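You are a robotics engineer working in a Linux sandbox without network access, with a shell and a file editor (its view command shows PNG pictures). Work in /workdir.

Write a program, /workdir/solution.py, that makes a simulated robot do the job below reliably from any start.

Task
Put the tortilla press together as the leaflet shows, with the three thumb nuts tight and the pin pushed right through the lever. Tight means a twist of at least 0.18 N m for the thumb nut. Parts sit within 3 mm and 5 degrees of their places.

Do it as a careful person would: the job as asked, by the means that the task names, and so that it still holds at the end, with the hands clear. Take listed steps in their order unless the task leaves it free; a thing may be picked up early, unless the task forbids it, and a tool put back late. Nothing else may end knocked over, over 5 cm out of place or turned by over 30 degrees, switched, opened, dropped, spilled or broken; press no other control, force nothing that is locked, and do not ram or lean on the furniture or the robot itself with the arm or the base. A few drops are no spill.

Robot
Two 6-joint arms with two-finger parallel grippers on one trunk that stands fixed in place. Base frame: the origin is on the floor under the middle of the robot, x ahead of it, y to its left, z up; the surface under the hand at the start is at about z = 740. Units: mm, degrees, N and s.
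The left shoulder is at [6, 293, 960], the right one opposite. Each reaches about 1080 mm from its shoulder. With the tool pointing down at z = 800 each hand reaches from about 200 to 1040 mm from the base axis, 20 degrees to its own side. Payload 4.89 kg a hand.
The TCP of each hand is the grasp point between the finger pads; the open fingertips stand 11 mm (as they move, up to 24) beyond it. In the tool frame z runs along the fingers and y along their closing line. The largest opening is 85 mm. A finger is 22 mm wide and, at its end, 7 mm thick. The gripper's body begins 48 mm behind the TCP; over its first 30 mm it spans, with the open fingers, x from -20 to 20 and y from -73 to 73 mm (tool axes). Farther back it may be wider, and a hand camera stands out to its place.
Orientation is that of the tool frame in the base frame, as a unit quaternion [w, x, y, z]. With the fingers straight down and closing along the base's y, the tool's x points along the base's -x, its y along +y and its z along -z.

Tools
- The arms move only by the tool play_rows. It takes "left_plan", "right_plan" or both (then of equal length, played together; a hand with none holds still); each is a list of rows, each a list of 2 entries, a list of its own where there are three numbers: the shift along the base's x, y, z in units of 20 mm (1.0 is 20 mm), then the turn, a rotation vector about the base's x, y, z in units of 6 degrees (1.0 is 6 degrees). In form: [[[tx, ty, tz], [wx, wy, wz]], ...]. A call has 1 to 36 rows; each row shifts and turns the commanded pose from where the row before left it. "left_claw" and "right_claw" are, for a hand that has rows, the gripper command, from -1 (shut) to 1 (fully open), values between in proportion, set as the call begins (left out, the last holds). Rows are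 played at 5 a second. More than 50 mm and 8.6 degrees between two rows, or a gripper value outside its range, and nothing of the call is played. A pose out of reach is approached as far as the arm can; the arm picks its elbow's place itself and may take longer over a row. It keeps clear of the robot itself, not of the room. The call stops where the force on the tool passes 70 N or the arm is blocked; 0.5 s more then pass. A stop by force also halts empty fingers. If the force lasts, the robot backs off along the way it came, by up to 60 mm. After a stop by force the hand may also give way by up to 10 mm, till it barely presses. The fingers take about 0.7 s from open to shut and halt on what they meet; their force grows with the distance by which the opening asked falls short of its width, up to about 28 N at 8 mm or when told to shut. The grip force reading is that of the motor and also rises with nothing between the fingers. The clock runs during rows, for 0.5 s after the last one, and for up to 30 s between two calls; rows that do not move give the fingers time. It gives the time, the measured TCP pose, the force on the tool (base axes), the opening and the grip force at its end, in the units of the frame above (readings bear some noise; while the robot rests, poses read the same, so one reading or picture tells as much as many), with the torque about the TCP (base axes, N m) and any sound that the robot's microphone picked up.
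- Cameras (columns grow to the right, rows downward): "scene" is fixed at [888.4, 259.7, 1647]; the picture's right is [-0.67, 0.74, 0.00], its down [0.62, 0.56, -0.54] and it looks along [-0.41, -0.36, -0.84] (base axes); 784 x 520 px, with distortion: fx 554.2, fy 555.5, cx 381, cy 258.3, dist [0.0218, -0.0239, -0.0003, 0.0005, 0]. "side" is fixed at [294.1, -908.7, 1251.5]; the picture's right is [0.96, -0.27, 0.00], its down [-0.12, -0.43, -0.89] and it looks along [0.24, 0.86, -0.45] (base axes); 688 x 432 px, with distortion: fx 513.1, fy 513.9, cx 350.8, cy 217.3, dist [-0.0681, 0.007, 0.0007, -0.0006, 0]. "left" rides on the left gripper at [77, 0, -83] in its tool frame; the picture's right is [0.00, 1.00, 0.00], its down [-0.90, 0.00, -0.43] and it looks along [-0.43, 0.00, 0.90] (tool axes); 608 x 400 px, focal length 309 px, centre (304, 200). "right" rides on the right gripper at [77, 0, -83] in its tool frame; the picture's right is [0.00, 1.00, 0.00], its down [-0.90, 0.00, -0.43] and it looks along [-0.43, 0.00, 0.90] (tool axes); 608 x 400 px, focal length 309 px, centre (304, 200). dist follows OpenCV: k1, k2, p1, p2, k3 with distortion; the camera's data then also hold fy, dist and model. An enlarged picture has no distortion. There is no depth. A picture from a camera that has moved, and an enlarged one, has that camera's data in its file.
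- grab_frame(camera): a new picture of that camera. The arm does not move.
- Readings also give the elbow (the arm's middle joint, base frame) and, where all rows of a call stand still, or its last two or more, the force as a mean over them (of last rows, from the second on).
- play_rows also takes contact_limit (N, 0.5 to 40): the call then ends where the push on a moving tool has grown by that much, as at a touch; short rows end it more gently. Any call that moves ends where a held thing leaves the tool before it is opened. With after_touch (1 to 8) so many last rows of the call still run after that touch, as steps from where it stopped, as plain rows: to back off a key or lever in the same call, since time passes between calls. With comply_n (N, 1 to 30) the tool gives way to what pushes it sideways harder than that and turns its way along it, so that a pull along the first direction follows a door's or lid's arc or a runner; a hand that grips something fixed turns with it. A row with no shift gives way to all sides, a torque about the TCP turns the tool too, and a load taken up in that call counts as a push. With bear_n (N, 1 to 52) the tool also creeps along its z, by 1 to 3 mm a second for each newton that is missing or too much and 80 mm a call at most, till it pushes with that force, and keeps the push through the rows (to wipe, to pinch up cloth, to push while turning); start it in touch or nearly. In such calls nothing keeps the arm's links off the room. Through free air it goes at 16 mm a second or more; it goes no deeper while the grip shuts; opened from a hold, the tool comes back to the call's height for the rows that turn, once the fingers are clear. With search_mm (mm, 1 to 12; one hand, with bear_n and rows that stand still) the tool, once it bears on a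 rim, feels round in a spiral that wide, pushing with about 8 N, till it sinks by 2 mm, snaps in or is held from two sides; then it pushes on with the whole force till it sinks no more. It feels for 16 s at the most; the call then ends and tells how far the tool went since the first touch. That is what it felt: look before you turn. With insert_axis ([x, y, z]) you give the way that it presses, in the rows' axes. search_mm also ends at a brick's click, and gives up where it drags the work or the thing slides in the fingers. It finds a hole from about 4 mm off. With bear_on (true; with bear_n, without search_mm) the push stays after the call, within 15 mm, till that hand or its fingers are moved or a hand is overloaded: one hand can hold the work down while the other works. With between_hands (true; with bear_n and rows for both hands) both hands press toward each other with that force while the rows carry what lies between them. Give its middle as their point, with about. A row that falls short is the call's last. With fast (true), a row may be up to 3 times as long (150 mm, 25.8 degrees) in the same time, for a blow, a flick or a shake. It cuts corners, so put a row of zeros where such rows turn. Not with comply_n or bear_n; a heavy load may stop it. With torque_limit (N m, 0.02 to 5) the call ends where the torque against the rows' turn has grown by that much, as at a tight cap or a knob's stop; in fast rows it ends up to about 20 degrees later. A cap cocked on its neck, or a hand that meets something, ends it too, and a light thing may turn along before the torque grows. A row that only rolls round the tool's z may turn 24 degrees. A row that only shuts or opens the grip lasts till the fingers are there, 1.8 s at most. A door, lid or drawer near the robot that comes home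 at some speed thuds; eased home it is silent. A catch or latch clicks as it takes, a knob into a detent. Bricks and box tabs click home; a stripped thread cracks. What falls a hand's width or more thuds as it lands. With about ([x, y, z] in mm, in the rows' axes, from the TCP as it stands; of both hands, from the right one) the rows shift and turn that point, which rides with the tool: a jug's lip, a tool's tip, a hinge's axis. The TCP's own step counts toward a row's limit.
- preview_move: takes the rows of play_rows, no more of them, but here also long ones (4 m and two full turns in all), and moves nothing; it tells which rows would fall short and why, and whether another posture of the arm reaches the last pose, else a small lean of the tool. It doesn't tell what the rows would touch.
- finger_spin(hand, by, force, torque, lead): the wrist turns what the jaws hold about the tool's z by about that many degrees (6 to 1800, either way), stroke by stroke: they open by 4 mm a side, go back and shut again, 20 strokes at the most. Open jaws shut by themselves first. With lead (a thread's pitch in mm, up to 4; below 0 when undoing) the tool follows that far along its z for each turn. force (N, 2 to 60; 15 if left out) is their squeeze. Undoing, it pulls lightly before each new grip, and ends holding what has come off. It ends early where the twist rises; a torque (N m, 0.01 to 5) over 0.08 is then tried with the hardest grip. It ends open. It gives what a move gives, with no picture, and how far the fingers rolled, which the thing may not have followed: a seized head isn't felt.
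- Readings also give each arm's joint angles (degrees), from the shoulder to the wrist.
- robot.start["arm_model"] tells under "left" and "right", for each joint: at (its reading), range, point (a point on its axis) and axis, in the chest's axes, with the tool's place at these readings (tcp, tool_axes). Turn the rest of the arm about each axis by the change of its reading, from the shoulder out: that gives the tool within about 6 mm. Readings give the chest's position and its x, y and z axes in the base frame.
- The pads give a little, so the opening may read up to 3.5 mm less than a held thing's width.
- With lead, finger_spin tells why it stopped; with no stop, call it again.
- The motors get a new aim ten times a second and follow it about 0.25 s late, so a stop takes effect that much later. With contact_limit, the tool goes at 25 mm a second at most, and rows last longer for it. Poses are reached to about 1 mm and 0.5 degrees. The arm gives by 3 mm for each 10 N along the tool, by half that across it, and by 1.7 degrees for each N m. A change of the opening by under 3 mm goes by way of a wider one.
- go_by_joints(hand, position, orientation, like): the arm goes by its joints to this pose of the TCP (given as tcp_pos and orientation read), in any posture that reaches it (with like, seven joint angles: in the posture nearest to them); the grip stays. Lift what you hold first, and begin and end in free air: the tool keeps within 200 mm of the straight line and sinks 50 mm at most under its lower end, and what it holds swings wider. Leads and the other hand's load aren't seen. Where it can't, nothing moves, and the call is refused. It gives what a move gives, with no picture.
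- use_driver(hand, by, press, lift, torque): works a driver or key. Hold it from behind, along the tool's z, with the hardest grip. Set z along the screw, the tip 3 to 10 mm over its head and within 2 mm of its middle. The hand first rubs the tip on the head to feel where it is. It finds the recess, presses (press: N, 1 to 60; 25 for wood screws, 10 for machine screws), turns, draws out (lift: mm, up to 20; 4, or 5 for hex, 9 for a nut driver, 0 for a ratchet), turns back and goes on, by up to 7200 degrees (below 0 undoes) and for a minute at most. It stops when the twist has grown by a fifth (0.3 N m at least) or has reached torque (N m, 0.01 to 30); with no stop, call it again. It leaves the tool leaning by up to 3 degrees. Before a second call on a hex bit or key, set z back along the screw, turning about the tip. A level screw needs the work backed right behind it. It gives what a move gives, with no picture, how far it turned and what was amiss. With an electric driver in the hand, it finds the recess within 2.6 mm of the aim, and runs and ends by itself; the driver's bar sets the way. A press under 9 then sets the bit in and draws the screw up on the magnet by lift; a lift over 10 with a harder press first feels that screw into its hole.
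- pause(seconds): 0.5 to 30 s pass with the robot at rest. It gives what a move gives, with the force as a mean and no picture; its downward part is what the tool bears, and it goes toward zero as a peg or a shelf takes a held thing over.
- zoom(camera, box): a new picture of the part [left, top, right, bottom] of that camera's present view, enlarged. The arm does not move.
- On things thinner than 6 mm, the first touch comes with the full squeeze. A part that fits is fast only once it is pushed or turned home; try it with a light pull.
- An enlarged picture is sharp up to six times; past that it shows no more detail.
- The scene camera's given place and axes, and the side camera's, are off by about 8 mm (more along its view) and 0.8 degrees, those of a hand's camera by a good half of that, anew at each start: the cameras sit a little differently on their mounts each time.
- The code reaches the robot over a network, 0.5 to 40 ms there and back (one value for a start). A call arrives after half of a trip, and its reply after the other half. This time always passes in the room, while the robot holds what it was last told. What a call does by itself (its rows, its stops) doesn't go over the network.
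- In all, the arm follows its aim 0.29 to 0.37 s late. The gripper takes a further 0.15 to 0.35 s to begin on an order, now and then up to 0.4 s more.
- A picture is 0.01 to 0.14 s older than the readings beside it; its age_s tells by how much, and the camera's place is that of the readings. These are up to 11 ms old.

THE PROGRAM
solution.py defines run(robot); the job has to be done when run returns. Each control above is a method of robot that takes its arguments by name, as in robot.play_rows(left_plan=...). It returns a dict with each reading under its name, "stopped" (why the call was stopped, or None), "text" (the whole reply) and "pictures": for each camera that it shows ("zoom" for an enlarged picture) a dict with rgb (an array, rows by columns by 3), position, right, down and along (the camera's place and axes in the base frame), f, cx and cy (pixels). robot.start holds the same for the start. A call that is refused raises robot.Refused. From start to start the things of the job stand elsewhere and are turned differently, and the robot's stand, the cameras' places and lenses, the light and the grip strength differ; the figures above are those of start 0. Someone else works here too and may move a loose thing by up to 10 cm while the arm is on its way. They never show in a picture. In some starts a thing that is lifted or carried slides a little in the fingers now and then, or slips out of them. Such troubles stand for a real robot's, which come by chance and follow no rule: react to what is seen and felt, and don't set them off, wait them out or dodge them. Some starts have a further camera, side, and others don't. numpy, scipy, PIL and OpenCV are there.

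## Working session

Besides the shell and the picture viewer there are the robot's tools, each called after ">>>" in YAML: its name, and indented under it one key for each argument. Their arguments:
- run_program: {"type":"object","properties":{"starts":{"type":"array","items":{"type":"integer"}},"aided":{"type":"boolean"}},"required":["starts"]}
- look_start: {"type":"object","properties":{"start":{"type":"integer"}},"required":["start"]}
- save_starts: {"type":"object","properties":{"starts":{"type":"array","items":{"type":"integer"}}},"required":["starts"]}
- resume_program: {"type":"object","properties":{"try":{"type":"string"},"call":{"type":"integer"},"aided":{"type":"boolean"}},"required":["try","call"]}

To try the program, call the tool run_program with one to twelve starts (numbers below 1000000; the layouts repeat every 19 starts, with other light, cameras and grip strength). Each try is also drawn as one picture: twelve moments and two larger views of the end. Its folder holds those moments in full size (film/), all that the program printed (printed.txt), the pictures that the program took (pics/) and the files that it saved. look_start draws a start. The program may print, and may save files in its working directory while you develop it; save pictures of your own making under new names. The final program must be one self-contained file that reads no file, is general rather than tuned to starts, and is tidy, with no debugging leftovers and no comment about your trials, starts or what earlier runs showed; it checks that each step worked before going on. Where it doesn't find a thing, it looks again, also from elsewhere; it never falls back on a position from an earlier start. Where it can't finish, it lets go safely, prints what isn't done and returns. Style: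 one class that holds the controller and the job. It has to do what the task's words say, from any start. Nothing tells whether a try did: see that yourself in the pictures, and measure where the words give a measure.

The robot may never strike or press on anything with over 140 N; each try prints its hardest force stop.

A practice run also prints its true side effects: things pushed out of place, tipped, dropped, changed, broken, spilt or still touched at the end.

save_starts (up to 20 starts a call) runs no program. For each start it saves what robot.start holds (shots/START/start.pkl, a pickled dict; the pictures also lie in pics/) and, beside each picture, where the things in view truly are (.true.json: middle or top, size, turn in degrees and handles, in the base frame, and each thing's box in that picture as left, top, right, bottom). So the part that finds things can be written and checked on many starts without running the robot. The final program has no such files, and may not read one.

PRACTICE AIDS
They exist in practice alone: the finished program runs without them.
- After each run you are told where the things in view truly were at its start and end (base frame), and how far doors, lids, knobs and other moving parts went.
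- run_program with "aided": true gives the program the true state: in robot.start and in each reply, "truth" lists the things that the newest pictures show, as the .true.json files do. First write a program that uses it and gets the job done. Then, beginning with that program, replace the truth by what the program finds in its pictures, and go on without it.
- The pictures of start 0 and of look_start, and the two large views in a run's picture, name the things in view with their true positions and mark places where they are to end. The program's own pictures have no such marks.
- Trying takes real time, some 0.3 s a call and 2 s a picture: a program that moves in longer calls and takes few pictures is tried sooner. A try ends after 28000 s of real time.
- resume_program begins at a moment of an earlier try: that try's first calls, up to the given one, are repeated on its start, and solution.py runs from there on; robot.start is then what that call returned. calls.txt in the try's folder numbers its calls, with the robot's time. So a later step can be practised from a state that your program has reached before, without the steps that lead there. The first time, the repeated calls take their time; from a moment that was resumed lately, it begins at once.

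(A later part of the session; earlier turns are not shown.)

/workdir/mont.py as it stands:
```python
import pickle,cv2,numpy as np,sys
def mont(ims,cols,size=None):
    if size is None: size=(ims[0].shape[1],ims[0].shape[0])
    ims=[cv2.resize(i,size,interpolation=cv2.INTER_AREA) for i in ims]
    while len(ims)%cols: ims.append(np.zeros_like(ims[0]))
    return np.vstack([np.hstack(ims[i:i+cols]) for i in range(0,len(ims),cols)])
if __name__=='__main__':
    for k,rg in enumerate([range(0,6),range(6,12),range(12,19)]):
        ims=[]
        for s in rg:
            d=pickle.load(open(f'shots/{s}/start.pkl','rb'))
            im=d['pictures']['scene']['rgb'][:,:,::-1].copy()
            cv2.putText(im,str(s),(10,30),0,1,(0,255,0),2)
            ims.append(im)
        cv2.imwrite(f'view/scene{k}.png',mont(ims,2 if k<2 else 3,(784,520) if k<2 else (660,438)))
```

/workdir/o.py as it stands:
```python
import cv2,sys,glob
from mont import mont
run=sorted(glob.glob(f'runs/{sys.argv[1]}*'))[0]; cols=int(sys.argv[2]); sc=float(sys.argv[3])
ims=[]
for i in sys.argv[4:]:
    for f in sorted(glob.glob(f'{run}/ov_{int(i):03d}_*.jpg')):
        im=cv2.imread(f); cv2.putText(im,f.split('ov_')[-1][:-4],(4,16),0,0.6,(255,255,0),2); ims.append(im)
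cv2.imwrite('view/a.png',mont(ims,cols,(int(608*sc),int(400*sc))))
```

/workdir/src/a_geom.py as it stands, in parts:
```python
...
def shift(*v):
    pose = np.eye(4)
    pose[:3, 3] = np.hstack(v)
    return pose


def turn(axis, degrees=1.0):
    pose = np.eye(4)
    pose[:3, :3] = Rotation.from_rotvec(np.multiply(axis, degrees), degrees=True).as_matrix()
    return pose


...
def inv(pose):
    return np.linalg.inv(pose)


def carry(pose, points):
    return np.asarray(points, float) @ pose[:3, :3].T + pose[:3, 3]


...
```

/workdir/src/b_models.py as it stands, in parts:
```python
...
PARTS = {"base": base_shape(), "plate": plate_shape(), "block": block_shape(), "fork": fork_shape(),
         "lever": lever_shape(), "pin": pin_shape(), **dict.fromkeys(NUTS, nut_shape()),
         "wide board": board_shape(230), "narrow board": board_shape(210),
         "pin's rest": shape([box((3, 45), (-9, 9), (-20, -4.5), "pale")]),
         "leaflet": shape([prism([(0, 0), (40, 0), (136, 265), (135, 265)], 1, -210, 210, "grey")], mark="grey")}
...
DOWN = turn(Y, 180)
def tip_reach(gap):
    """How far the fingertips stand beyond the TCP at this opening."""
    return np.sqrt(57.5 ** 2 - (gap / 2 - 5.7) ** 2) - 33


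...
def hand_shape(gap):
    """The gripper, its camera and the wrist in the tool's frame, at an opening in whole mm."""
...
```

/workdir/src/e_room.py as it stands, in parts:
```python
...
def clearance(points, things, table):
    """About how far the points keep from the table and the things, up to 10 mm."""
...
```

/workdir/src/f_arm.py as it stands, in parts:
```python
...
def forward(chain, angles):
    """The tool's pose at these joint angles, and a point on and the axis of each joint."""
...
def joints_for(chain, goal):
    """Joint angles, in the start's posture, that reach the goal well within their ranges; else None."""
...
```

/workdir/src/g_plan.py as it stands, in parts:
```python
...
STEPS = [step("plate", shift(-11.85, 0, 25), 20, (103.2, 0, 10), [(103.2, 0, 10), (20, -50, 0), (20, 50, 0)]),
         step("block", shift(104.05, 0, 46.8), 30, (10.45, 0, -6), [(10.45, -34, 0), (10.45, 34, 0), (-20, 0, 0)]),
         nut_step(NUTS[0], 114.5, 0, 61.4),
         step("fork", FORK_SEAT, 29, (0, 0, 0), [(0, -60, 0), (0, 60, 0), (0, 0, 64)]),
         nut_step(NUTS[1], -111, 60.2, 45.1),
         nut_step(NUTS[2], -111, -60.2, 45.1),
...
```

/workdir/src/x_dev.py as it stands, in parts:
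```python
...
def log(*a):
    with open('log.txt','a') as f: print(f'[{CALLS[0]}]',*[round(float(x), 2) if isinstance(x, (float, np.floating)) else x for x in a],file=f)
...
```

>>> run_program:
  starts: [38,44,43]

```text
start 38: the program ran to its end; ended at 922 s after 426 calls; force stops 0; side effects: none; picture: runs/024_start38/film.png
truly, at the start (base frame, mm): tortilla press base middle [566.0, -19.0, 773.0], turned -90.0 degrees; pressing plate middle [491.0, 200.0, 774.0], turned -86.0 degrees; hinge block middle [652.0, 211.0, 754.0], turned -86.0 degrees; lever fork middle [669.0, -236.0, 788.0], turned -89.0 degrees; press lever middle [571.0, -418.0, 755.0], turned -60.0 degrees; lever pin middle [593.0, -225.0, 766.0], turned -179.0 degrees; thumb nut middle [460.0, -200.0, 756.0], turned 162.0 degrees; thumb nut middle [486.0, -280.0, 756.0], turned 7.0 degrees; thumb nut middle [372.0, -285.0, 748.0], turned -75.0 degrees; plain parts board middle [538.0, 203.0, 744.0], turned -86.0 degrees; notched parts board middle [554.0, -263.0, 753.0], turned -89.0 degrees; press leaflet middle [891.0, -51.0, 873.0], turned -87.0 degrees
truly, at the end (base frame, mm): tortilla press base middle [565.0, -20.0, 773.0], turned -90.0 degrees; pressing plate middle [572.0, -20.0, 791.0], turned -90.0 degrees; hinge block middle [669.0, -21.0, 787.0], turned -90.0 degrees; lever fork middle [455.0, -20.0, 805.0], turned -90.0 degrees; press lever middle [570.0, -418.0, 755.0], turned -60.0 degrees; lever pin middle [593.0, -225.0, 766.0], turned -179.0 degrees; thumb nut middle [679.0, -20.0, 801.0], turned 155.0 degrees; thumb nut middle [455.0, 40.0, 791.0], turned 90.0 degrees; thumb nut middle [372.0, -285.0, 748.0], turned -75.0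 degrees; notched parts board middle [554.0, -263.0, 753.0], turned -89.0 degrees; plain parts board middle [538.0, 203.0, 744.0], turned -86.0 degrees
Trouble: there is no room to turn the second nut
Trouble: there is no room to turn the second nut
Trouble: there is no room to turn the second nut
Trouble: there is no room to turn the second nut
Trouble: there is no room to turn the second nut
Trouble: there is no room to turn the second nut
Trouble: there is no room to turn the second nut
Trouble: there is no room to turn the second nut
Trouble: there is no room to turn the second nut
Not done: second nut, third nut, lever, pin.

start 44: the program ran to its end; ended at 1047 s after 480 calls; force stops 0; side effects: none; picture: runs/024_start44/film.png
truly, at the start (base frame, mm): tortilla press base middle [620.0, -16.0, 773.0], turned 81.0 degrees; pressing plate middle [554.0, 220.0, 774.0], turned -90.0 degrees; hinge block middle [716.0, 220.0, 754.0], turned -90.0 degrees; lever fork middle [767.0, -276.0, 788.0], turned -175.0 degrees; press lever middle [598.0, -355.0, 759.0], turned -92.0 degrees; lever pin middle [659.0, -227.0, 766.0], turned 177.0 degrees; thumb nut middle [558.0, -198.0, 756.0], turned 56.0 degrees; thumb nut middle [599.0, -293.0, 756.0], turned 155.0 degrees; thumb nut middle [418.0, -290.0, 748.0], turned 40.0 degrees; plain parts board middle [601.0, 220.0, 744.0], turned -90.0 degrees; notched parts board middle [617.0, -261.0, 753.0], turned -93.0 degrees
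truly, at the end (base frame, mm): tortilla press base middle [616.0, -17.0, 773.0], turned 81.0 degrees; pressing plate middle [610.0, -16.0, 791.0], turned 81.0 degrees; hinge block middle [514.0, -1.0, 787.0], turned 81.0 degrees; lever fork middle [725.0, -34.0, 805.0], turned -99.0 degrees; press lever middle [598.0, -355.0, 759.0], turned -92.0 degrees; lever pin middle [659.0, -227.0, 766.0], turned 177.0 degrees; thumb nut middle [504.0, 0.0, 801.0], turned 60.0 degrees; thumb nut middle [716.0, -94.0, 791.0], turned -129.0 degrees; thumb nut middle [418.0, -290.0, 748.0], turned 40.0 degrees; notched parts board middle [617.0, -261.0, 753.0], turned -93.0 degrees; plain parts board middle [601.0, 220.0, 744.0], turned -90.0 degrees
Trouble: the fork slipped out of the fingers
Trouble: there is no room to turn the second nut
Trouble: there is no room to turn the second nut
Trouble: there is no room to turn the second nut
Trouble: there is no room to turn the second nut
Trouble: there is no room to turn the second nut
Trouble: there is no room to turn the second nut
Trouble: there is no room to turn the second nut
Trouble: there is no room to turn the second nut
Not done: second nut, third nut, lever, pin.

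start 43: the program ran to its end; ended at 1208 s after 567 calls; force stops 0; side effects: none; picture: runs/024_start43/film.png
truly, at the start (base frame, mm): tortilla press base middle [706.0, -50.0, 773.0], turned -92.0 degrees; pressing plate middle [604.0, 170.0, 774.0], turned -90.0 degrees; hinge block middle [766.0, 170.0, 754.0], turned -90.0 degrees; lever fork middle [878.0, -364.0, 757.0], turned 96.0 degrees; press lever middle [653.0, -408.0, 759.0], turned -90.0 degrees; lever pin middle [690.0, -283.0, 766.0], turned -180.0 degrees; thumb nut middle [630.0, -231.0, 756.0], turned -107.0 degrees; thumb nut middle [597.0, -310.0, 756.0], turned 161.0 degrees; thumb nut middle [529.0, -258.0, 756.0], turned 14.0 degrees; notched parts board middle [651.0, -320.0, 753.0], turned -90.0 degrees; plain parts board middle [651.0, 170.0, 744.0], turned -90.0 degrees; linen caddy middle [736.0, -400.0, 595.0], turned -90.0 degrees
truly, at the end (base frame, mm): tortilla press base middle [705.0, -51.0, 773.0], turned -91.0 degrees; pressing plate middle [711.0, -51.0, 791.0], turned -91.0 degrees; hinge block middle [809.0, -52.0, 787.0], turned -91.0 degrees; lever fork middle [629.0, 111.0, 788.0], turned 28.0 degrees; press lever middle [652.0, -407.0, 759.0], turned -90.0 degrees; lever pin middle [689.0, -282.0, 766.0], turned -180.0 degrees; thumb nut middle [819.0, -53.0, 801.0], turned -115.0 degrees; thumb nut middle [681.0, 139.0, 768.0], turned -152.0 degrees; thumb nut middle [527.0, -258.0, 756.0], turned 15.0 degrees; notched parts board middle [650.0, -319.0, 753.0], turned -90.0 degrees
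Trouble: the plate slipped out of the fingers
Trouble: the block can't be seated as it is held
Trouble: the arm was stopped on its way
Trouble: the second nut doesn't go home
Trouble: there is no room to turn the second nut
Trouble: there is no room to turn the second nut
Trouble: the press is no longer where it was
Not done: fork, second nut, third nut, lever, pin.
```

```bash
cd /workdir; cat > lg.sh <<'E'
f=$(ls -d runs/$1* | head -1); grep -v "settled" $f/log.txt | sed 's/np.float64//g; s/  */ /g; s/stopped in row/row/; s/the force on the tool changed by as much as was asked.*now l[a-z]*/touch/; s/; the commanded pose is now the measured one//' | grep -v -E "${X:-NOTHING}" | cut -c1-${W:-170}
E
X="press \[|seek|before|check press|stop |spin" sh lg.sh 024_start43 | head -120
```

```text
[23] calibrated right 6 [706.4 -50.7 740.2][-0. 0. -2.] [ 2.4 -2.9 5.4][-0. -0.2 0. ] [(0.85), (0.76), (0.83), (0.72), (0.84), (0.78)]
[46] calibrated left 6 [705.2 -49.5 741.2][ 0. 0. -1.6] [ 3.5 0.2 -4.4][ 0.4 0.6 -0.2] [(0.84), (0.8), (0.86), (0.8), (0.85), (0.79)]
[46] leaflet 0.48 [919. -64.4 741.3][-0. -0. -8.5]
[46] ROUND plate 1 left
[54] find plate [587.1 170.3 748.6][-0.1 -0.6 0.4] [(0.78)] merit 0.78 off 1.51
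[54] misses plate along [17.47 17.47 17.47] across 247.1 
[54] grasp plate slant 0.0 askew 0.0 dislike 0.0 yaw -89.57
[61] grip plate SLID 0.66 0.72 0.73 [-0.11 -0.08 -0.5 0.01 0.2 0.07] [ 0.4 0. -0.71 -0.54 -0.41 0.28]
[62] TROUBLE the plate slipped out of the fingers
[64] ROUND plate 2 left
[72] find plate [590.8 170.3 747.2][ 0. -0.7 0.2] [(0.19), (0.71)] merit 0.73 off 59.59
[72] misses plate along [17.77 18.84 18.77] across 244.87 
[72] grasp plate slant 0.72 askew 0.0 dislike 0.0 yaw -89.82
[79] grip plate SLID 0.59 0.73 0.74 [ 0.17 -0.23 -0.22 -0.05 0.14 -0.02] [ 0.69 -0.2 -2.98 -0.15 -0.55 -0.08]
[84] grip plate firm 0.72 0.72 0.75 [0.17 0.09 0.16 0.12 0.18 0.07] [0.17 0.16 0.22 0.21 0.32 0.08]
[87] pushed plate lacking 1.56 [0.2, 0.1, -4.8] [-0.01, -0.03, 0.0]
[89] ROUND plate 3 left
[98] find plate [693.8 -49.6 765.7][-0.1 -0.1 -1.4] [(0.66)] merit 0.69 off 2.23
[98] misses plate along [0.5 0.49 0.5 ] across 0.79 [[0.4, -0.2, -0.5], [0.6, -0.6, -0.5], [0.2, -0.6, -0.5]]
[98] ROUND block 1 left
[106] find block [765.9 170.3 755.8][0.1 0.2 0.4] [(0.91), (0.72)] merit 0.88 off 1.63
[106] misses block along [32.21 32.21 32.21] across 227.7 
[106] grasp block slant 0.0 askew 0.0 dislike 0.0 yaw -89.55
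[114] grip block firm 0.84 0.84 0.86 [-0.15 -0.15 -0.59 0.06 -0.07 0.05] [-0.05 -0.15 -0.8 0.13 0.09 0.04]
[119] grip block firm 0.84 0.84 0.87 [ 0. -0.01 -0.12 0.13 0.15 0.02] [ 0.03 -0. -0.18 0.22 0.19 0.03]
[119] TROUBLE the block can't be seated as it is held
[119] set down block [750.6 108.8 756. ][ 0.1 0.2 -0.1] slant 0.0
[127] ROUND plate 4 left
[136] find plate [693.8 -49.5 765.8][-0.1 -0.2 -1.2] [(0.64)] merit 0.66 off 0.27
[136] misses plate along [0.38 0.38 0.38] across 0.66 [[0.3, 0.1, -0.4], [0.6, -0.3, -0.4], [0.1, -0.3, -0.4]]
[136] ROUND block 2 left
[144] find block [750.2 109.1 756. ][0.1 0.4 0.1] [(0.88), (0.68)] merit 0.88 off 1.11
[144] misses block along [32.09 32.1 32.09] across 172.62 
[144] grasp block slant 0.0 askew 0.0 dislike 0.0 yaw 90.14
[152] grip block firm 0.88 0.88 0.92 [-0.07 -0.22 -0.11 -0.1 -0.04 0.06] [-0.05 -0.22 -0.14 -0.17 -0.02 0.06]
[157] grip block firm 0.87 0.87 0.92 [ 0.07 -0. -0.1 -0.09 0.06 -0.03] [ 0.09 0. -0.14 -0.16 0.09 -0.03]
[160] pushed block lacking 1.74 [1.0, 0.9, 0.4] [-0.03, -0.02, -0.03]
[162] ROUND block 3 left
[171] find block [809.4 -52.2 788.5][ 0.2 -0.3 -1.4] [(0.89), (0.7)] merit 0.87 off 1.32
[171] misses block along [-0.47 -0.47 -0.47] across 0.67 [[0.6, 0.2, 0.5], [0.5, 0.2, 0.5], [0.6, 0.2, 0.5]]
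[171] ROUND first nut 1 left
[180] find first nut [ 630.9 -231.6 756.7][ 3.1 1.7 132.5] [(0.82), (0.53)] merit 0.86 off 1.18
[180] misses first nut along [50.75 50.75] across 259.22 
[180] grasp first nut slant 0.0 askew 0.0 dislike 0.0 yaw -2.5
[188] grip first nut firm 0.81 0.82 0.81 [-1.01 -0.2 -0.16 0.02 0.77 0. ] [-0.89 -0.22 -0.27 0.01 1.58 0.02]
[193] grip first nut firm 0.77 0.77 0.83 [-0.09 0.01 0.09 -0.05 0.45 0.08] [ 0.01 0.04 0.02 -0.15 0.75 0.12]
[195] pushed first nut lacking 7.37 [-0.7, -0.8, -1.4] [-0.02, 0.05, 0.01]
[196] remedy {'comply_n': 2} lacking 0.57 [-1.8, -0.7, 4.4] []
[197] pushed first nut lacking 0.57 [-0.7, -0.2, 0.6] [-0.05, 0.01, -0.02]
[199] ROUND first nut 2 right
[208] find first nut [820. -54.5 808.3][ -1.4 2.3 -32.6] [(0.74), (0.47)] merit 0.78 off 1.7
[208] misses first nut along [-0.92 -0.92] across 0.8 [[-0.8, -0.2, 0.9], [-0.8, -0.2, 0.9]]
[208] tighten first nut yaw 50 0.24 height 0.92
[276] ROUND first nut 3 right
[285] find first nut [820.3 -53.9 801.3][ -3.4 -1.6 -175.5] [(0.81), (0.52)] merit 0.82 off 7.08
[285] misses first nut along [6.13 6.13] across 0.28 [[-0.3, 0.0, -6.1], [-0.3, 0.0, -6.1]]
[285] ROUND fork 1 right
[293] find fork [ 839. -368.9 757.5][-124.5 -6.3 -124.3] [(0.89)] merit 0.87 off 1.42
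[293] misses fork along [ 7.65 7.78 71.84] across 440.69 
[293] grasp fork slant 0.13 askew 90.0 dislike 11.25 yaw 5.7
[301] grip fork firm 0.83 0.84 0.85 [-0.14 -0.15 -0.9 -0.11 0.22 0.08] [-0.07 -0.1 -1.42 -0.13 0.06 0.08]
[301] set down fork [ 857.9 -364.8 750.8][ -54.8 0. -171.3] slant 55.0
[307] ROUND fork 2 right
[316] find fork [ 866.9 -365.5 757.2][-127.2 -0. -127.3] [(0.16), (0.88)] merit 0.87 off 37.57
[316] misses fork along [ 8. 8.02 71.93] across 462.83 
[316] grasp fork slant 0.07 askew 90.0 dislike 11.25 yaw 0.03
[325] grip fork firm 0.82 0.83 0.83 [ 0.51 -0.13 -0.82 -0.05 0.34 0.02] [ 0.57 -0.13 -1.25 0.1 0.22 0.04]
[325] set down fork [ 889.2 -377. 750.5][ -45.6 -12.2 -143.8] slant 55.0
[331] ROUND fork 3 right
[340] find fork [ 897.4 -372.7 757. ][-110.6 -29.4 -110.7] [(0.14), (0.84)] merit 0.84 off 37.75
[340] misses fork along [ 8.1 8.29 72.17] across 463.04 
[340] grasp fork slant 0.09 askew 90.0 dislike 11.25 yaw 29.68
[347] grip fork firm 0.83 0.84 0.86 [ 0.72 -0.07 -1.01 -0.1 0.53 0.26] [ 0.85 -0.07 -1.61 -0.06 0.39 0.29]
[347] set down fork [ 922.6 -372. 750.4][ -37.2 -21.5 -115.1] slant 55.0
[353] ROUND fork 4 right
[364] find fork [ 931.1 -358. 757.2][-88.3 -51.5 -92.1] [(0.14), (0.84)] merit 0.82 off 40.26
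[364] misses fork along [ 7.83 8.1 69.33] across 480.52 
[364] grasp fork slant 32.36 askew 120.0 dislike 15.8 yaw 60.44
[371] grip fork SLID 0.76 0.81 0.85 [ 0.18 -0.11 -1.25 -0.11 -0.04 0.25] [ 0.56 0.05 -1.81 -0.09 0.12 0.31]
[371] set down fork [719.6 140.5 765.3][ -82.4 -22.2 -128.8] slant 55.0
[373] TROUBLE the arm was stopped on its way
[373] set down fork [719.6 140.5 765.3][ -82.4 -22.2 -128.8] slant 55.0
[380] ROUND fork 5 right
[390] find fork [741. 153.5 766.4][-109.5 -30.6 -109.5] [(0.2), (0.84)] merit 0.82 off 34.61
[390] misses fork along [-0.01 -0.26 63.82] across 307.13 
[390] grasp fork slant 29.96 askew 60.0 dislike 7.5 yaw 31.42
[398] grip fork firm 0.78 0.8 0.84 [ 0.71 -0.2 -0.93 -0.07 0.22 -0.16] [ 1.07 -0.19 -1.66 0.03 0.1 -0.1 ]
[398] set down fork [773.6 175.5 751.2][ 8. -0. 179.8] slant 55.0
[404] ROUND fork 6 left
[413] find fork [774.4 175.1 750.1][ -0.2 -0. 179.8] [(0.86)] merit 0.83 off 2.7
[413] misses fork along [16.14 16.14 16.14] across 285.53 
[413] grasp fork slant 0.0 askew 0.0 dislike 0.0 yaw -0.23
[421] grip fork firm 0.8 0.8 0.83 [-0.24 -0.13 -1.21 -0.13 -0.02 -0.09] [-0.04 -0.18 -1.57 -0.06 -0.11 -0.08]
[426] grip fork firm 0.82 0.82 0.84 [ 0.11 -0. -0.24 0.03 0.08 0.03] [ 0.16 -0.01 -0.33 0.05 0.07 0.03]
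[429] pushed fork lacking 1.36 [-0.5, -0.4, 0.2] [-0.07, 0.02, -0.03]
[431] ROUND fork 7 left
[439] find fork [594.3 -45.2 767.1][ -0. -0.1 178.4] [(0.84)] merit 0.83 off 0.64
[439] misses fork along [-0.83 -0.83 -0.83] across 0.69 [[-0.4, 0.6, 0.8], [-0.2, 0.6, 0.8], [-0.3, 0.6, 0.8]]
[439] ROUND second nut 1 left
[448] find second nut [ 596.3 -310.1 756.9][ 0.4 2.8 10.9] [(0.82), (0.52)] merit 0.85 off 1.61
[448] misses second nut along [34.22 34.22] across 324.0 
[448] grasp second nut slant 0.0 askew 0.0 dislike 0.0 yaw -4.06
[456] grip second nut SLID 0.76 0.83 0.82 [-0.78 -0.13 -0.31 0.07 -0.34 -0.04] [-0.99 -0.14 -0.27 0.3 1.48 -0.26]
[461] grip second nut firm 0.38 0.38 0.51 [-0.18 -0. 0.16 0.02 -0.12 -0.12] [-1.04 -0.03 1.02 0.06 -1.45 -0.35]
[463] pushed second nut lacking 8.47 [-0.1, 0.4, 0.6] [-0.02, -0.01, -0.04]
[464] remedy {'comply_n': 2} lacking 8.47 [-0.4, -0.3, 4.4] []
[465] pushed second nut lacking 8.37 [-0.4, -0.9, -0.8] [-0.02, -0.02, 0.0]
[466] remedy {'search_mm': 3} lacking 3.37 [0.0, 0.4, 0.9] ['the right tool went since the first touch: [3.6, -1.2, -5.0]', 'row 8 (right hand): it sank and bears again, 
[467] pushed second nut lacking 3.37 [0.2, 0.2, 1.1] [0.01, -0.02, -0.02]
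[468] remedy {'comply_n': 2} lacking 3.27 [-0.4, -0.2, 4.9] []
[469] pushed second nut lacking 3.27 [1.0, 0.0, 0.7] [0.0, 0.0, -0.01]
[470] TROUBLE the second nut doesn't go home
[470] set down second nut [630.6 109.6 758.2][ 0. -0. -109.4] slant 1.11
[478] ROUND fork 8 right
[487] find fork [595.6 -46.2 765.9][ 0. -0.1 178. ] [(0.81)] merit 0.8 off 0.75
[487] misses fork along [-0.66 -0.66 -0.66] across 0.8 [[-0.8, -0.0, 0.7], [-0.7, -0.0, 0.7], [-0.7, -0.0, 0.7]]
[487] ROUND second nut 2 right
[495] find second nut [628.2 109.3 757.3][ 1.5 2.2 100.5] [(0.78), (0.49)] merit 0.81 off 1.5
[495] misses second nut along [33.81 33.81] across 100.21 
[495] grasp second nut slant 0.0 askew 0.0 dislike 0.0 yaw -4.53
```

View /workdir/runs/024_start43/film.png

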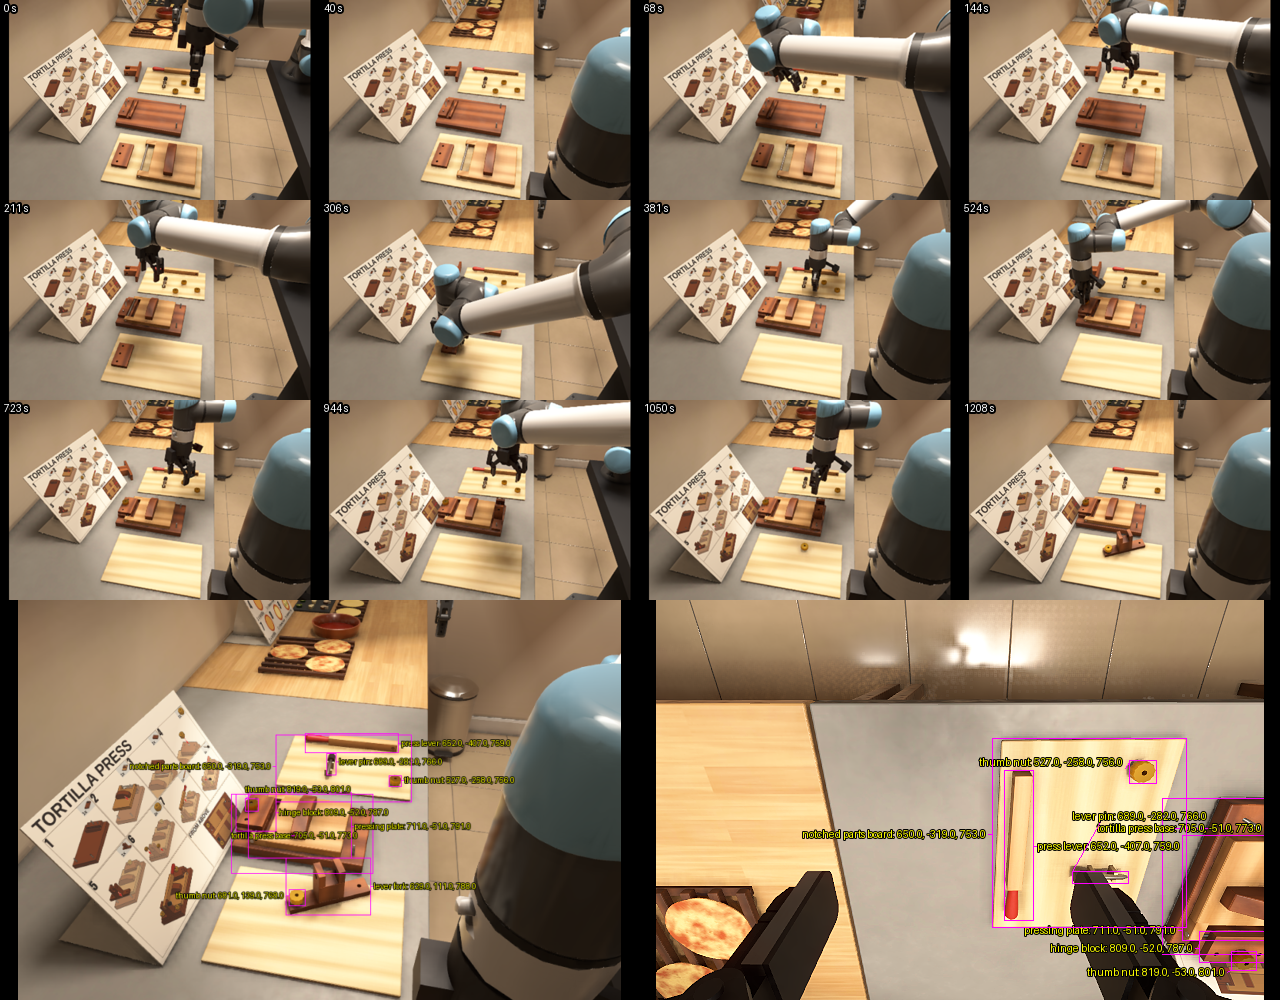

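```bash
cd /workdir && X="seek|before|stop |spin" sh lg.sh 024_start43 | sed -n '/^\[495\] grasp/,$p' | head -50; echo; X="press \[|before|stop |spin|ROUND|grasp" sh lg.sh 024_start38 | head -60 | cut -c1-150
```

```text
[495] grasp second nut slant 0.0 askew 0.0 dislike 0.0 yaw -4.53
[503] grip second nut firm 0.8 0.81 0.8 [-1.06 -0.08 0.04 -0.01 0.77 0.12] [-1.3 -0.21 0.34 0.09 1.13 0.09]
[507] check press 0.78 356
[508] grip second nut firm 0.56 0.56 0.59 [-0.25 -0.09 0.27 -0.01 0.1 0.02] [-1.14 -0.13 1.14 -0.02 -0.66 -0.07]
[511] pushed second nut lacking -0.26 [-0.7, 1.4, -0.1] [-0.02, 0.04, -0.01]
[513] ROUND second nut 3 right
[518] press [707. -50.5 740.2][ 0. 0. -1.6] 0.7 moved [-0.33 -0.36 -0. 0. 0. 0.23]
[522] find second nut [597.5 12.4 792. ][-1.2 2.4 28.2] [(0.82), (0.5)] merit 0.82 off 1.54
[522] misses second nut along [-0.89 -0.89] across 0.55 [[-0.3, -0.5, 0.9], [-0.3, -0.5, 0.9]]
[522] TROUBLE there is no room to turn the second nut
[522] ROUND fork 9 right
[526] press [706.7 -50.6 740.2][ 0. 0. -1.6] 0.71 moved [-0.27 -0.1 0. -0. -0. 0.02]
[530] find fork [595.3 -47.2 765.7][ 0.2 0.2 178.2] [(0.81)] merit 0.79 off 0.59
[530] misses fork along [-0.45 -0.45 -0.45] across 0.67 [[-0.5, 0.4, 0.5], [-0.2, 0.4, 0.5], [-0.4, 0.4, 0.5]]
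[530] ROUND second nut 4 right
[534] press [707.1 -50.9 740.2][-0. 0. -1.5] 0.66 moved [ 0.39 -0.3 0. -0. 0. 0.14]
[538] find second nut [597.7 12.7 792.3][ -1.5 2.6 -121.7] [(0.82), (0.5)] merit 0.86 off 1.07
[538] misses second nut along [-1.19 -1.19] across 0.52 [[-0.0, 0.5, 1.2], [-0.0, 0.5, 1.2]]
[538] TROUBLE there is no room to turn the second nut
[538] ROUND fork 10 right
[542] press [711.9 -50.5 740.2][-0. 0. -1.8] 0.63 moved [ 4.79 0.42 -0. 0. 0. -0.34]
[546] find fork [595.3 -46.9 766. ][ 0.1 -0. 178.2] [(0.86)] merit 0.85 off 5.3
[546] misses fork along [-0.73 -0.73 -0.73] across 5.69 [[-5.6, -0.2, 0.7], [-5.7, -0.2, 0.7], [-5.6, -0.2, 0.7]]
[546] grasp fork slant 0.0 askew 0.0 dislike 0.4 yaw 88.24
[554] grip fork firm 0.75 0.75 0.81 [-0.34 -0.2 -0.5 0.01 1.01 0.23] [-0.21 -0.13 -0.97 -0.07 0.9 0.18]
[558] check press 0.24 261
[558] TROUBLE the press is no longer where it was
[558] set down fork [630.6 109.6 749.7][ -0. 0. 117.8] slant 0.8
[567] END cpu 68.09

[11] seek base [(0.43, [573.0, -21.0, 773.0], 0)]
[23] calibrated right 6 [565.8 -19.2 739.6][-0. -0. -0.3] [ 3.9 -4.5 7.6][ 0.2 0.1 -0.1] [(0.85), (0.82), (0.83), (0.74), (0.88), (0.82)]
[34] seek base [(0.57, [558.0, -16.0, 773.0], 0)]
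[46] calibrated left 6 [564.8 -19.2 740.9][ 0. 0. -0.2] [-2.8 4.7 -3.3][-0.2 -0. 0.4] [(0.87), (0.83), (0.88), (0.85), (0.87), (0.85)]
[46] leaflet 0.57 [794.5 -55.5 740.9][0. 0. 2.7]
[46] seek wide board [(0.6, [554.0, -263.0, 745.0], 0), (0.46, [505.0, -263.0, 745.0], 0)]
[46] seek narrow board [(0.5, [554.0, -253.0, 745.0], 0), (0.48, [500.0, -309.0, 745.0], 0)]
[46] seek wide board [(0.6, [554.0, -263.0, 745.0], 0), (0.46, [505.0, -263.0, 745.0], 0)]
[46] seek narrow board [(0.54, [537.0, 203.0, 745.0], 0), (0.38, [502.0, 201.0, 745.0], 0)]
[46] seek plate [(0.61, [491.0, 200.0, 774.0], 1), (0.6, [491.0, 200.0, 776.0], 1)]
[46] seek lever [(0.59, [567.0, -418.0, 759.0], 1), (0.58, [569.0, -420.0, 756.0], 90)]
[46] seek fork [(0.68, [668.0, -237.0, 789.0], 2), (0.64, [669.0, -237.0, 789.0], 1)]
[46] seek block [(0.68, [653.0, 212.0, 756.0], 2), (0.6, [654.0, 212.0, 757.0], 8)]
[46] seek first nut [(0.63, [459.0, -201.0, 757.0], 4), (0.62, [459.0, -201.0, 758.0], 3)]
[46] seek second nut [(0.6, [485.0, -280.0, 758.0], 4), (0.6, [485.0, -280.0, 758.0], 5)]
[46] seek third nut [(0.57, [371.0, -284.0, 751.0], 8), (0.56, [372.0, -284.0, 750.0], 4)]
[46] seek pin [(0.45, [593.0, -225.0, 766.0], 12), (0.44, [593.0, -226.0, 758.0], 16)]
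[54] find plate [473.4 199. 748.5][ 0.1 -0.6 3.9] [(0.8)] merit 0.82 off 0.7
[54] misses plate along [16.32 17.27 17.19] across 239.28 
[61] grip plate firm 0.7 0.74 0.69 [-0.12 -0.26 -0.22 0.35 0.06 0.2 ] [ 0.3 0.03 -1.84 -0.11 -0.54 0.38]
[65] check press 0.84 420
[66] grip plate firm 0.72 0.74 0.69 [ 0.03 0.02 -0.19 -0.15 0.17 -0.01] [ 0.55 0.01 -0.4 -0.26 0.43 0.21]
[69] pushed plate lacking -0.34 [-0.5, 0.1, -3.1] [0.02, -0.22, 0.01]
[80] find plate [553.6 -18.8 765.3][ 0.1 -0.1 -0.5] [(0.69)] merit 0.71 off 0.6
[80] misses plate along [0.56 0.56 0.56] across 0.79 [[0.7, 0.1, -0.6], [0.5, 0.2, -0.6], [0.8, 0.2, -0.6]]
[88] find block [651.7 211.5 755.6][0.3 0.1 4. ] [(0.94), (0.75)] merit 0.93 off 0.88
[88] misses block along [32.1 32.1 32.1] across 232.61 
[95] grip block firm 0.85 0.86 0.88 [ 0.03 -0.1 -0.46 -0.15 -0.18 0.13] [ 0.15 -0.14 -0.7 -0.23 0.01 0.07]
[99] check press 0.54 399
[100] grip block firm 0.87 0.87 0.9 [ 0.01 -0.02 -0.14 -0.04 0.06 0. ] [ 0.05 -0.03 -0.22 -0.05 0.13 -0.02]
[104] pushed block lacking 26.75 [0.0, 1.3, 0.6] [0.03, 0.0, 0.03]
[105] remedy {'comply_n': 2} lacking 11.05 [0.4, -0.5, -0.1] []
[106] pushed block lacking 1.82 [0.3, 0.5, -0.4] [-0.04, 0.0, 0.04]
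[117] find block [668.9 -20.1 788.1][ 0.2 -0.3 -0.1] [(0.9), (0.72)] merit 0.88 off 1.6
[117] misses block along [-0.4 -0.4 -0.4] across 0.8 [[0.5, -0.6, 0.4], [0.4, -0.6, 0.4], [0.4, -0.7, 0.4]]
[126] find first nut [ 460.5 -200.2 756.3][ -2. 2.4 -78.2] [(0.82), (0.53)] merit 0.86 off 1.51
[126] misses first nut along [50.48 50.48] across 284.25 
[133] grip first nut SLID 0.76 0.81 0.79 [-0.79 0.04 -0.2 0.04 -0.21 0.01] [-1.33 0.05 0.18 -0.46 1.06 -0.23]
[137] check press 0.78 546
[138] grip first nut firm 0.79 0.8 0.82 [-0.09 -0. 0.12 -0.14 0.02 -0.06] [-0.26 0.01 0.31 -0.34 -0.1 -0.19]
[142] pushed first nut lacking -0.05 [0.5, -0.5, -2.0] [0.03, -0.06, 0.01]
[153] find first nut [679.4 -20. 807. ][ 1.9 2.6 150.1] [(0.77), (0.48)] merit 0.79 off 1.35
[153] misses first nut along [-0.22 -0.22] across 0.54 [[-0.4, 0.4, 0.2], [-0.4, 0.4, 0.2]]
[153] tighten first nut yaw 60 0.25 height 0.22
[229] find first nut [679.9 -20.4 800.5][-2. 1.4 4.6] [(0.79), (0.51)] merit 0.79 off 6.56
[229] misses first nut along [6.33 6.33] across 0.23 [[-0.1, 0.2, -6.3], [-0.1, 0.2, -6.3]]
[237] find fork [ 669.4 -236.4 747.7][ -0.2 0. -179.8] [(0.82)] merit 0.81 off 2.26
[237] misses fork along [16.85 16.85 16.85] across 306.16 
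[245] grip fork firm 0.8 0.82 0.86 [ 0.55 0.08 -0.77 0.08 0.42 0.18] [ 0.55 0.1 -1.02 0.02 0.72 0.15]
[249] check press 0.62 181
[250] grip fork firm 0.81 0.82 0.84 [-0.04 0.02 -0.18 -0.02 0.26 -0.01] [-0.03 0.03 -0.22 -0.03 0.28 -0.02]
[254] pushed fork lacking 1.24 [0.5, 0.4, 0.2] [-0.04, 0.0, 0.04]
[264] find fork [456.1 -18.7 764.6][ 0.3 -0.1 179.1] [(0.88)] merit 0.88 off 1.36
[264] misses fork along [-0.01 -0. -0.01] across 1.63 [[1.0, 0.3, 0.0], [1.6, 0.3, 0.0], [1.3, 0.3, 0.0]]
[272] find second nut [ 486.5 -280. 756.4][0.2 2.4 6.3] [(0.83), (0.53)] merit 0.86 off 1.99
[272] misses second nut along [34.12 34.12] across 322.8 
[279] grip second nut SLID 0.49 0.82 0.82 [-0.25 -0.13 -0.32 -0.03 -0.34 0.05] [-1.22 -0. -0.62 0.35 1.26 0.1 ]
[283] check press 0.76 356
[284] grip second nut firm 0.6 0.6 0.67 [-0.1 0.09 0.09 -0.07 -0.05 0.08] [-0.46 0.09 0.44 -0.17 -0.41 0.13]
[286] pushed second nut lacking 0.29 [0.6, -0.1, -0.4] [-0.04, -0.05, 0.0]
```

```bash
cd /workdir && ls runs/024_start43/ov_* | grep -E "c(44[0-9]|45[0-9]|46[0-9]|53[0-9]|54[0-9])_" | sed 's/.*ov_//' | tr '\n' ' '; grep -E "^\[(44[0-9]|45[0-9]|46[0-9])\]" runs/024_start43/log.txt | sed 's/np.float64//g; s/  */ /g' | cut -c1-260; grep -n "yaw\|Z, " exp5.py | head -30
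```

```text
095_c444_base.jpg 096_c448_second_nut.jpg 097_c448_second_nut.jpg 098_c451_before_second_nut.jpg 099_c456_held_second_nut.jpg 100_c460_hover.jpg 101_c461_held_second_nut.jpg 116_c530_fork.jpg 117_c530_fork.jpg 118_c534_base.jpg 119_c538_second_nut.jpg 120_c538_second_nut.jpg 121_c542_base.jpg 122_c546_fork.jpg 123_c546_fork.jpg 124_c549_before_fork.jpg [444] press [712.4 -50.3 740.2][-0. 0. -2.] 0.58 moved [ 6.84 -1.65 -1.02 0. 0. -0.57]
[448] find second nut [ 596.3 -310.1 756.9][ 0.4 2.8 10.9] [(0.82), (0.52)] merit 0.85 off 1.61
[448] misses second nut along [34.22 34.22] across 324.0 
[448] grasp second nut slant 0.0 askew 0.0 dislike 0.0 yaw -4.06
[451] before second nut 0.76 [ 0.7 -0.19 -0.75 0.19 2.02 0.87]
[451] settled 0 [-0.06 0.97 0. -0.04 0.15 -0.11]
[453] settled 1 [-0.36 0.27 -0.33 0.06 -0.31 -0.11]
[456] grip second nut SLID 0.76 0.83 0.82 [-0.78 -0.13 -0.31 0.07 -0.34 -0.04] [-0.99 -0.14 -0.27 0.3 1.48 -0.26]
[460] check press 0.35 366
[461] grip second nut firm 0.38 0.38 0.51 [-0.18 -0. 0.16 0.02 -0.12 -0.12] [-1.04 -0.03 1.02 0.06 -1.45 -0.35]
[462] settled 0 [-0.5 -0.06 0. 0.17 -0.11 -0.04]
[463] stop stopped in row 4 (right hand): the force on the tool changed by as much as was asked; the commanded pose now l [604.04 11.83 818.27] [-0.1, 0.4, 0.6] 27.2
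[463] pushed second nut lacking 8.47 [-0.1, 0.4, 0.6] [-0.02, -0.01, -0.04]
[464] remedy {'comply_n': 2} lacking 8.47 [-0.4, -0.3, 4.4] []
[465] stop stopped in row 3 (right hand): the force on the tool changed by as much as was asked; the commanded pose now l [604.14 11.83 818.17] [-0.4, -0.9, -0.8] 27.2
[465] pushed second nut lacking 8.37 [-0.4, -0.9, -0.8] [-0.02, -0.02, 0.0]
[466] stop stopped in row 8 (right hand): it sank and bears again, or is held from two sides; the commanded pose is now t [607.64 11.13 813.17] [0.0, 0.4, 0.9] 27.2
[466] remedy {'search_mm': 3} lacking 3.37 [0.0, 0.4, 0.9] ['the right tool went since the first touch: [3.6, -1.2, -5.0]', 'stopped in row 8 (right hand): it sank and bears again, or is held from two sides; the commanded pose is now the measured one']
[467] stop stopped in row 3 (right hand): the force on the tool changed by as much as was asked; the commanded pose now l [607.64 11.13 813.17] [0.2, 0.2, 1.1] 27.2
[467] pushed second nut lacking 3.37 [0.2, 0.2, 1.1] [0.01, -0.02, -0.02]
[468] remedy {'comply_n': 2} lacking 3.27 [-0.4, -0.2, 4.9] []
[469] stop stopped in row 3 (right hand): the force on the tool changed by as much as was asked; the commanded pose now l [607.64 11.13 813.07] [1.0, 0.0, 0.7] 27.2
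[469] pushed second nut lacking 3.27 [1.0, 0.0, 0.7] [0.0, 0.0, -0.01]
11:    s.base=shift(b['centre'][0],b['centre'][1],740)@turn(Z,b['yaw']+90); middle=carry(s.base,(0,0,30))
19:        for yaw,pitch,dist in ((0,15,330),(80,40,300),(50,10,250),(0,40,260),(-50,10,250),(-80,30,300)):
20:            goal=s.viewpoint(middle,-side*yaw,pitch,dist)
21:            if joints_for(s.chain[h],goal) is None: log('unreachable',h,yaw,pitch); continue
```

```bash
cd /workdir && python3 o.py 024_start43 2 1.0 95 118 100 101
```

```text
(no output)
```

View /workdir/view/a.png

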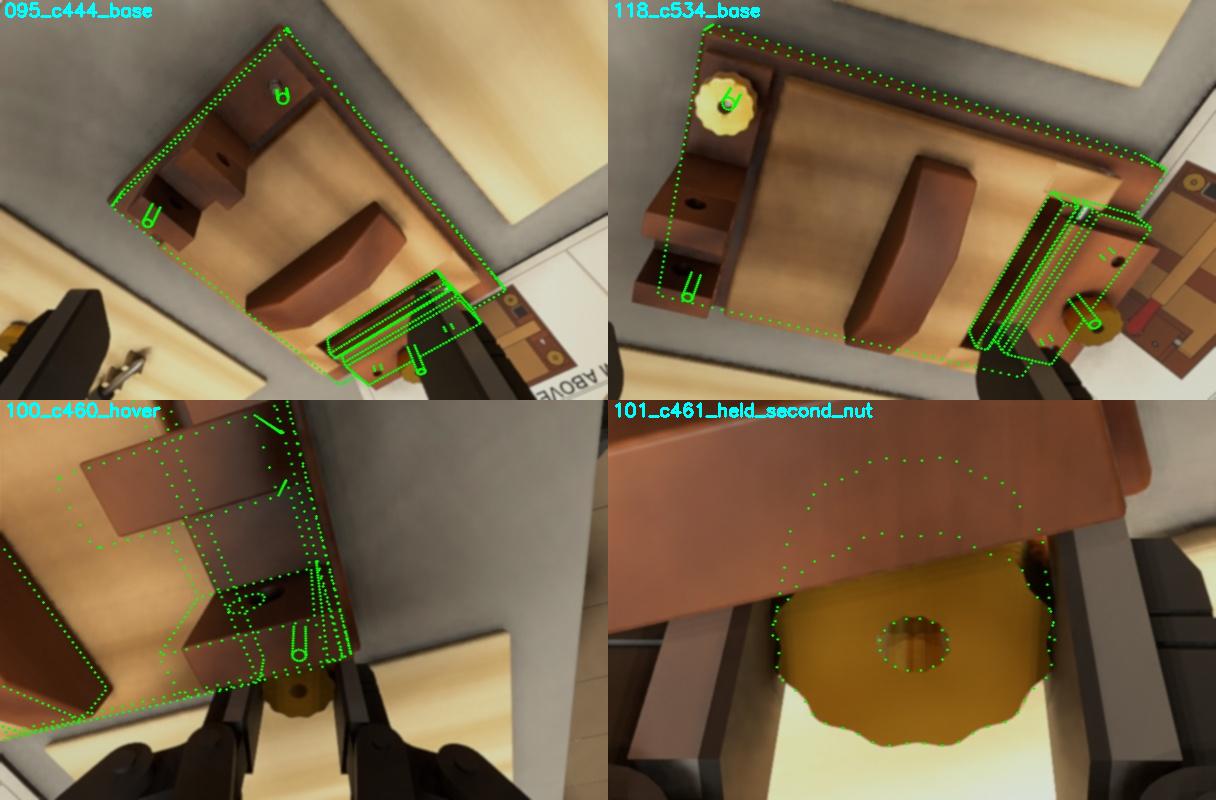

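```bash
cd /workdir && cat > t12.py <<'E'
from dv import *
B=shift(600,0,740); S={s.name:s for s in STEPS}
th=[(PARTS['base'].solids,B)]+[(PARTS[n].solids,B@S[n].seat) for n in ('plate','block','fork')]
seat=B@S['second nut'].seat
for gap in (27,35,42):
  for h in (0,-4.8,-5.8):
    out=[]
    for yaw in range(0,190,10):
        T=shift(seat[:3,3]+(h+tip_reach(27)+0.3)*Z)@turn(Z,yaw)@DOWN
        out.append(round(clearance(carry(T,hand_shape(gap).outline),th,740),1))
    print(gap,h,np.array(out))
E
python3 t12.py; grep -n -i "nut\|spin" exp5.py | head -30; cat runs/019_start21/log.txt | grep -i -E "spin|tight|nut" | cut -c1-200 | head -20
```

```text
27 0 [-3.  -5.7 -5.7 -5.5 -1.9  2.   6.9  7.7  7.7  7.7  7.7  7.7  6.9  2.  -1.9 -5.5 -5.7 -5.7 -3. ]
27 -4.8 [-3.  -5.7 -5.7 -5.5 -1.9  2.   2.9  2.9  2.9  3.1  2.9  2.9  2.9  2.  -1.9 -5.5 -5.7 -5.7 -3. ]
27 -5.8 [-3.  -5.7 -5.7 -5.5 -1.9  1.9  1.9  1.9  1.9  3.1  1.9  1.9  1.9  1.9 -1.9 -5.5 -5.7 -5.7 -3. ]
35 0 [-3.  -5.9 -5.4 -5.9 -1.7  2.2  4.9  8.4  8.4  8.4  8.4  8.4  4.9  2.2 -1.7 -5.9 -5.4 -5.9 -3. ]
35 -4.8 [-3.  -5.9 -5.4 -5.9 -1.7  2.2  3.6  3.6  3.6  3.6  3.6  3.6  3.6  2.2 -1.7 -5.9 -5.4 -5.9 -3. ]
35 -5.8 [-3.  -5.9 -5.4 -5.9 -1.7  2.2  2.6  2.6  2.6  2.6  2.6  2.6  2.6  2.2 -1.7 -5.9 -5.4 -5.9 -3. ]
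42 0 [-3.  -6.  -5.4 -5.8 -2.2 -0.1  3.9  8.1  9.2  9.2  9.2  8.1  3.9 -0.1 -2.2 -5.8 -5.4 -6.  -3. ]
42 -4.8 [-3.  -6.  -5.4 -5.8 -2.2 -0.1  3.9  4.4  4.4  4.4  4.4  4.4  3.9 -0.1 -2.2 -5.8 -5.4 -6.  -3. ]
42 -5.8 [-3.  -6.  -5.4 -5.8 -2.2 -0.1  3.4  3.4  3.4  3.4  3.4  3.4  3.4 -0.1 -2.2 -5.8 -5.4 -6.  -3. ]
look nut [ 493.2  -114.99  756.87][0.85 1.9  6.72] 0.81
 inhand nut [-0.5  -0.07 -0.23  0.    0.    0.  ] 0.79 centre [-0.84  0.27 19.23]
 inhand nut [ 0.18  0.02 -0.24  0.    0.    0.  ] 0.81 centre [-0.66  0.29 19.  ]
spin [-111.83   59.17   64.73] -104.5 [ 0.5 -0.1 -0.3] [-0.03, 0.0, 0.0] 41.9 0.0 615.2 ['fingers rolled: 50.0', 'strokes: 1']
spin [-111.04   59.79   64.53] -70.9 [ 0.  -0.3 -0.6] [-0.01, 0.01, 0.01] 41.2 0.1 668.1 ['fingers rolled: 8.0', 'strokes: 2', 'stopped: the twist at the wrist rose to the torque asked for']
   nut [-110.89   59.77   43.83] 0.78
look nut [ 357.   -203.96  757.08][-0.07  2.33  4.6 ] 0.82
 inhand nut [-0.69  0.72  0.31  0.    0.    0.  ] 0.81 centre [-0.34  0.1  17.69]
 inhand nut [ 0.14  0.26 -0.22  0.    0.    0.  ] 0.81 centre [-0.2   0.36 17.48]
spin [-111.05  -59.05   68.3 ] 104.1 [ 0.3  0.5 -0.2] [0.0, 0.01, -0.03] 41.3 0.1 901.8 ['fingers rolled: 9.0', 'strokes: 2', 'stopped: the twist at the wrist rose to the torque asked for']
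   nut [-111.09  -59.     44.02] 0.77
```

```bash
cd /workdir && grep -E "^\[(37[0-9])\]" runs/024_start43/log.txt | sed 's/np.float64//g; s/  */ /g' | cut -c1-260; cat > t13.py <<'E'
from dv import *
st=pickle.load(open('runs/024_start43/state_46.pkl','rb'))
for a in st['arms']:
    ch=a.chain; print(a.side,ch.range.tolist())
    for sl in (0,55):
        T=shift(700,-200*-a.sign*-1,780)@turn(Y,-sl)@DOWN
        q=joints_for(ch,T); print(sl,q)
        if q is not None:
            p,P,A=forward(ch,q); print(np.c_[P,A,carry(inv(p),P)].round(1))
E
python3 t13.py; ls runs/024_start43/film
```

```text
[371] grip fork SLID 0.76 0.81 0.85 [ 0.18 -0.11 -1.25 -0.11 -0.04 0.25] [ 0.56 0.05 -1.81 -0.09 0.12 0.31]
[371] set down fork [719.6 140.5 765.3][ -82.4 -22.2 -128.8] slant 55.0
[373] stop stopped in row 6 (right hand): the held thing left the tool; the commanded pose is now the measured one [ 900.11 -194.37 1049.3 ] [-1.0, 1.5, -0.1] 47.9
[373] TROUBLE the arm was stopped on its way
[373] set down fork [719.6 140.5 765.3][ -82.4 -22.2 -128.8] slant 55.0
[376] stop stopped in row 7 (right hand): the force on the tool changed by as much as was asked; the commanded pose now l [750.71 158.33 801.1 ] [0.3, 0.5, 0.7] 47.9
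right [[-170.0, 170.0], [-95.0, 112.0], [2.0, 164.0], [-66.0, 273.0], [-170.0, 170.0], [-175.0, 175.0]]
0 [ 35.44  69.64  32.99 102.63  90.    35.44]
[[  60.  -420.   959.9    0.     0.     1.   640.  -620.  -179.9]
 [ -20.  -307.5  959.9   -0.6    0.8    0.   720.  -507.5 -179.9]
 [ 380.6 -183.3 1107.8   -0.6    0.8   -0.   319.4 -383.3 -327.8]
 [ 692.2   38.5 1022.1    0.6   -0.8    0.     7.8 -161.5 -242.1]
 [ 618.6  142.  1022.1   -0.8   -0.6   -0.    81.4  -58.  -242.1]
 [ 700.   200.   922.1   -0.    -0.    -1.    -0.     0.  -142.1]]
55 [ 44.4   68.29  65.19 179.06 124.97  29.32]
[[  60.  -420.   959.9    0.     0.     1.   219.7 -620.  -627.4]
 [ -36.5 -321.4  959.9   -0.7    0.7    0.   275.1 -521.3 -706.5]
 [ 337.3 -138.8 1117.1   -0.7    0.7   -0.   -68.1 -338.7 -490.5]
 [ 540.5   60.3  847.5    0.7   -0.7    0.    36.2 -139.7 -169.3]
 [ 451.7  151.   847.5   -0.5   -0.5   -0.7   87.2  -49.  -242.1]
 [ 583.6  200.   861.5    0.8    0.    -0.6   -0.    -0.  -142.1]]
left [[-170.0, 170.0], [-95.0, 112.0], [2.0, 164.0], [-66.0, 273.0], [-170.0, 170.0], [-175.0, 175.0]]
0 [ 35.45  69.64  33.01 102.64  90.    35.44]
[[  60.   420.   959.9    0.     0.    -1.   640.   620.  -179.9]
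 [ -20.   307.5  959.9    0.6    0.8    0.   720.   507.5 -179.9]
 [ 380.6  183.3 1107.8    0.6    0.8   -0.   319.4  383.3 -327.8]
 [ 692.2  -38.6 1022.    -0.6   -0.8    0.     7.8  161.4 -242. ]
 [ 618.5 -142.  1022.     0.8   -0.6    0.    81.5   58.  -242. ]
 [ 700.  -200.   922.     0.     0.     1.     0.    -0.  -142. ]]
55 [ 44.4   68.3   65.16 179.05 124.96  29.31]
[[  60.   420.   959.9    0.     0.    -1.   219.7  620.  -627.4]
 [ -36.5  321.3  959.9    0.7    0.7    0.   275.1  521.3 -706.5]
 [ 337.3  138.8 1117.     0.7    0.7    0.   -68.   338.8 -490.4]
 [ 540.6  -60.3  847.4   -0.7   -0.7   -0.    36.2  139.7 -169.2]
 [ 451.7 -151.   847.3    0.5   -0.5    0.7   87.2   49.  -242. ]
 [ 583.7 -200.   861.4   -0.8   -0.     0.6    0.    -0.  -142. ]]
00_0s.png
01_40s.png
02_68s.png
03_144s.png
04_211s.png
05_306s.png
06_381s.png
07_524s.png
08_723s.png
09_944s.png
10_1050s.png
11_1208s.png
```

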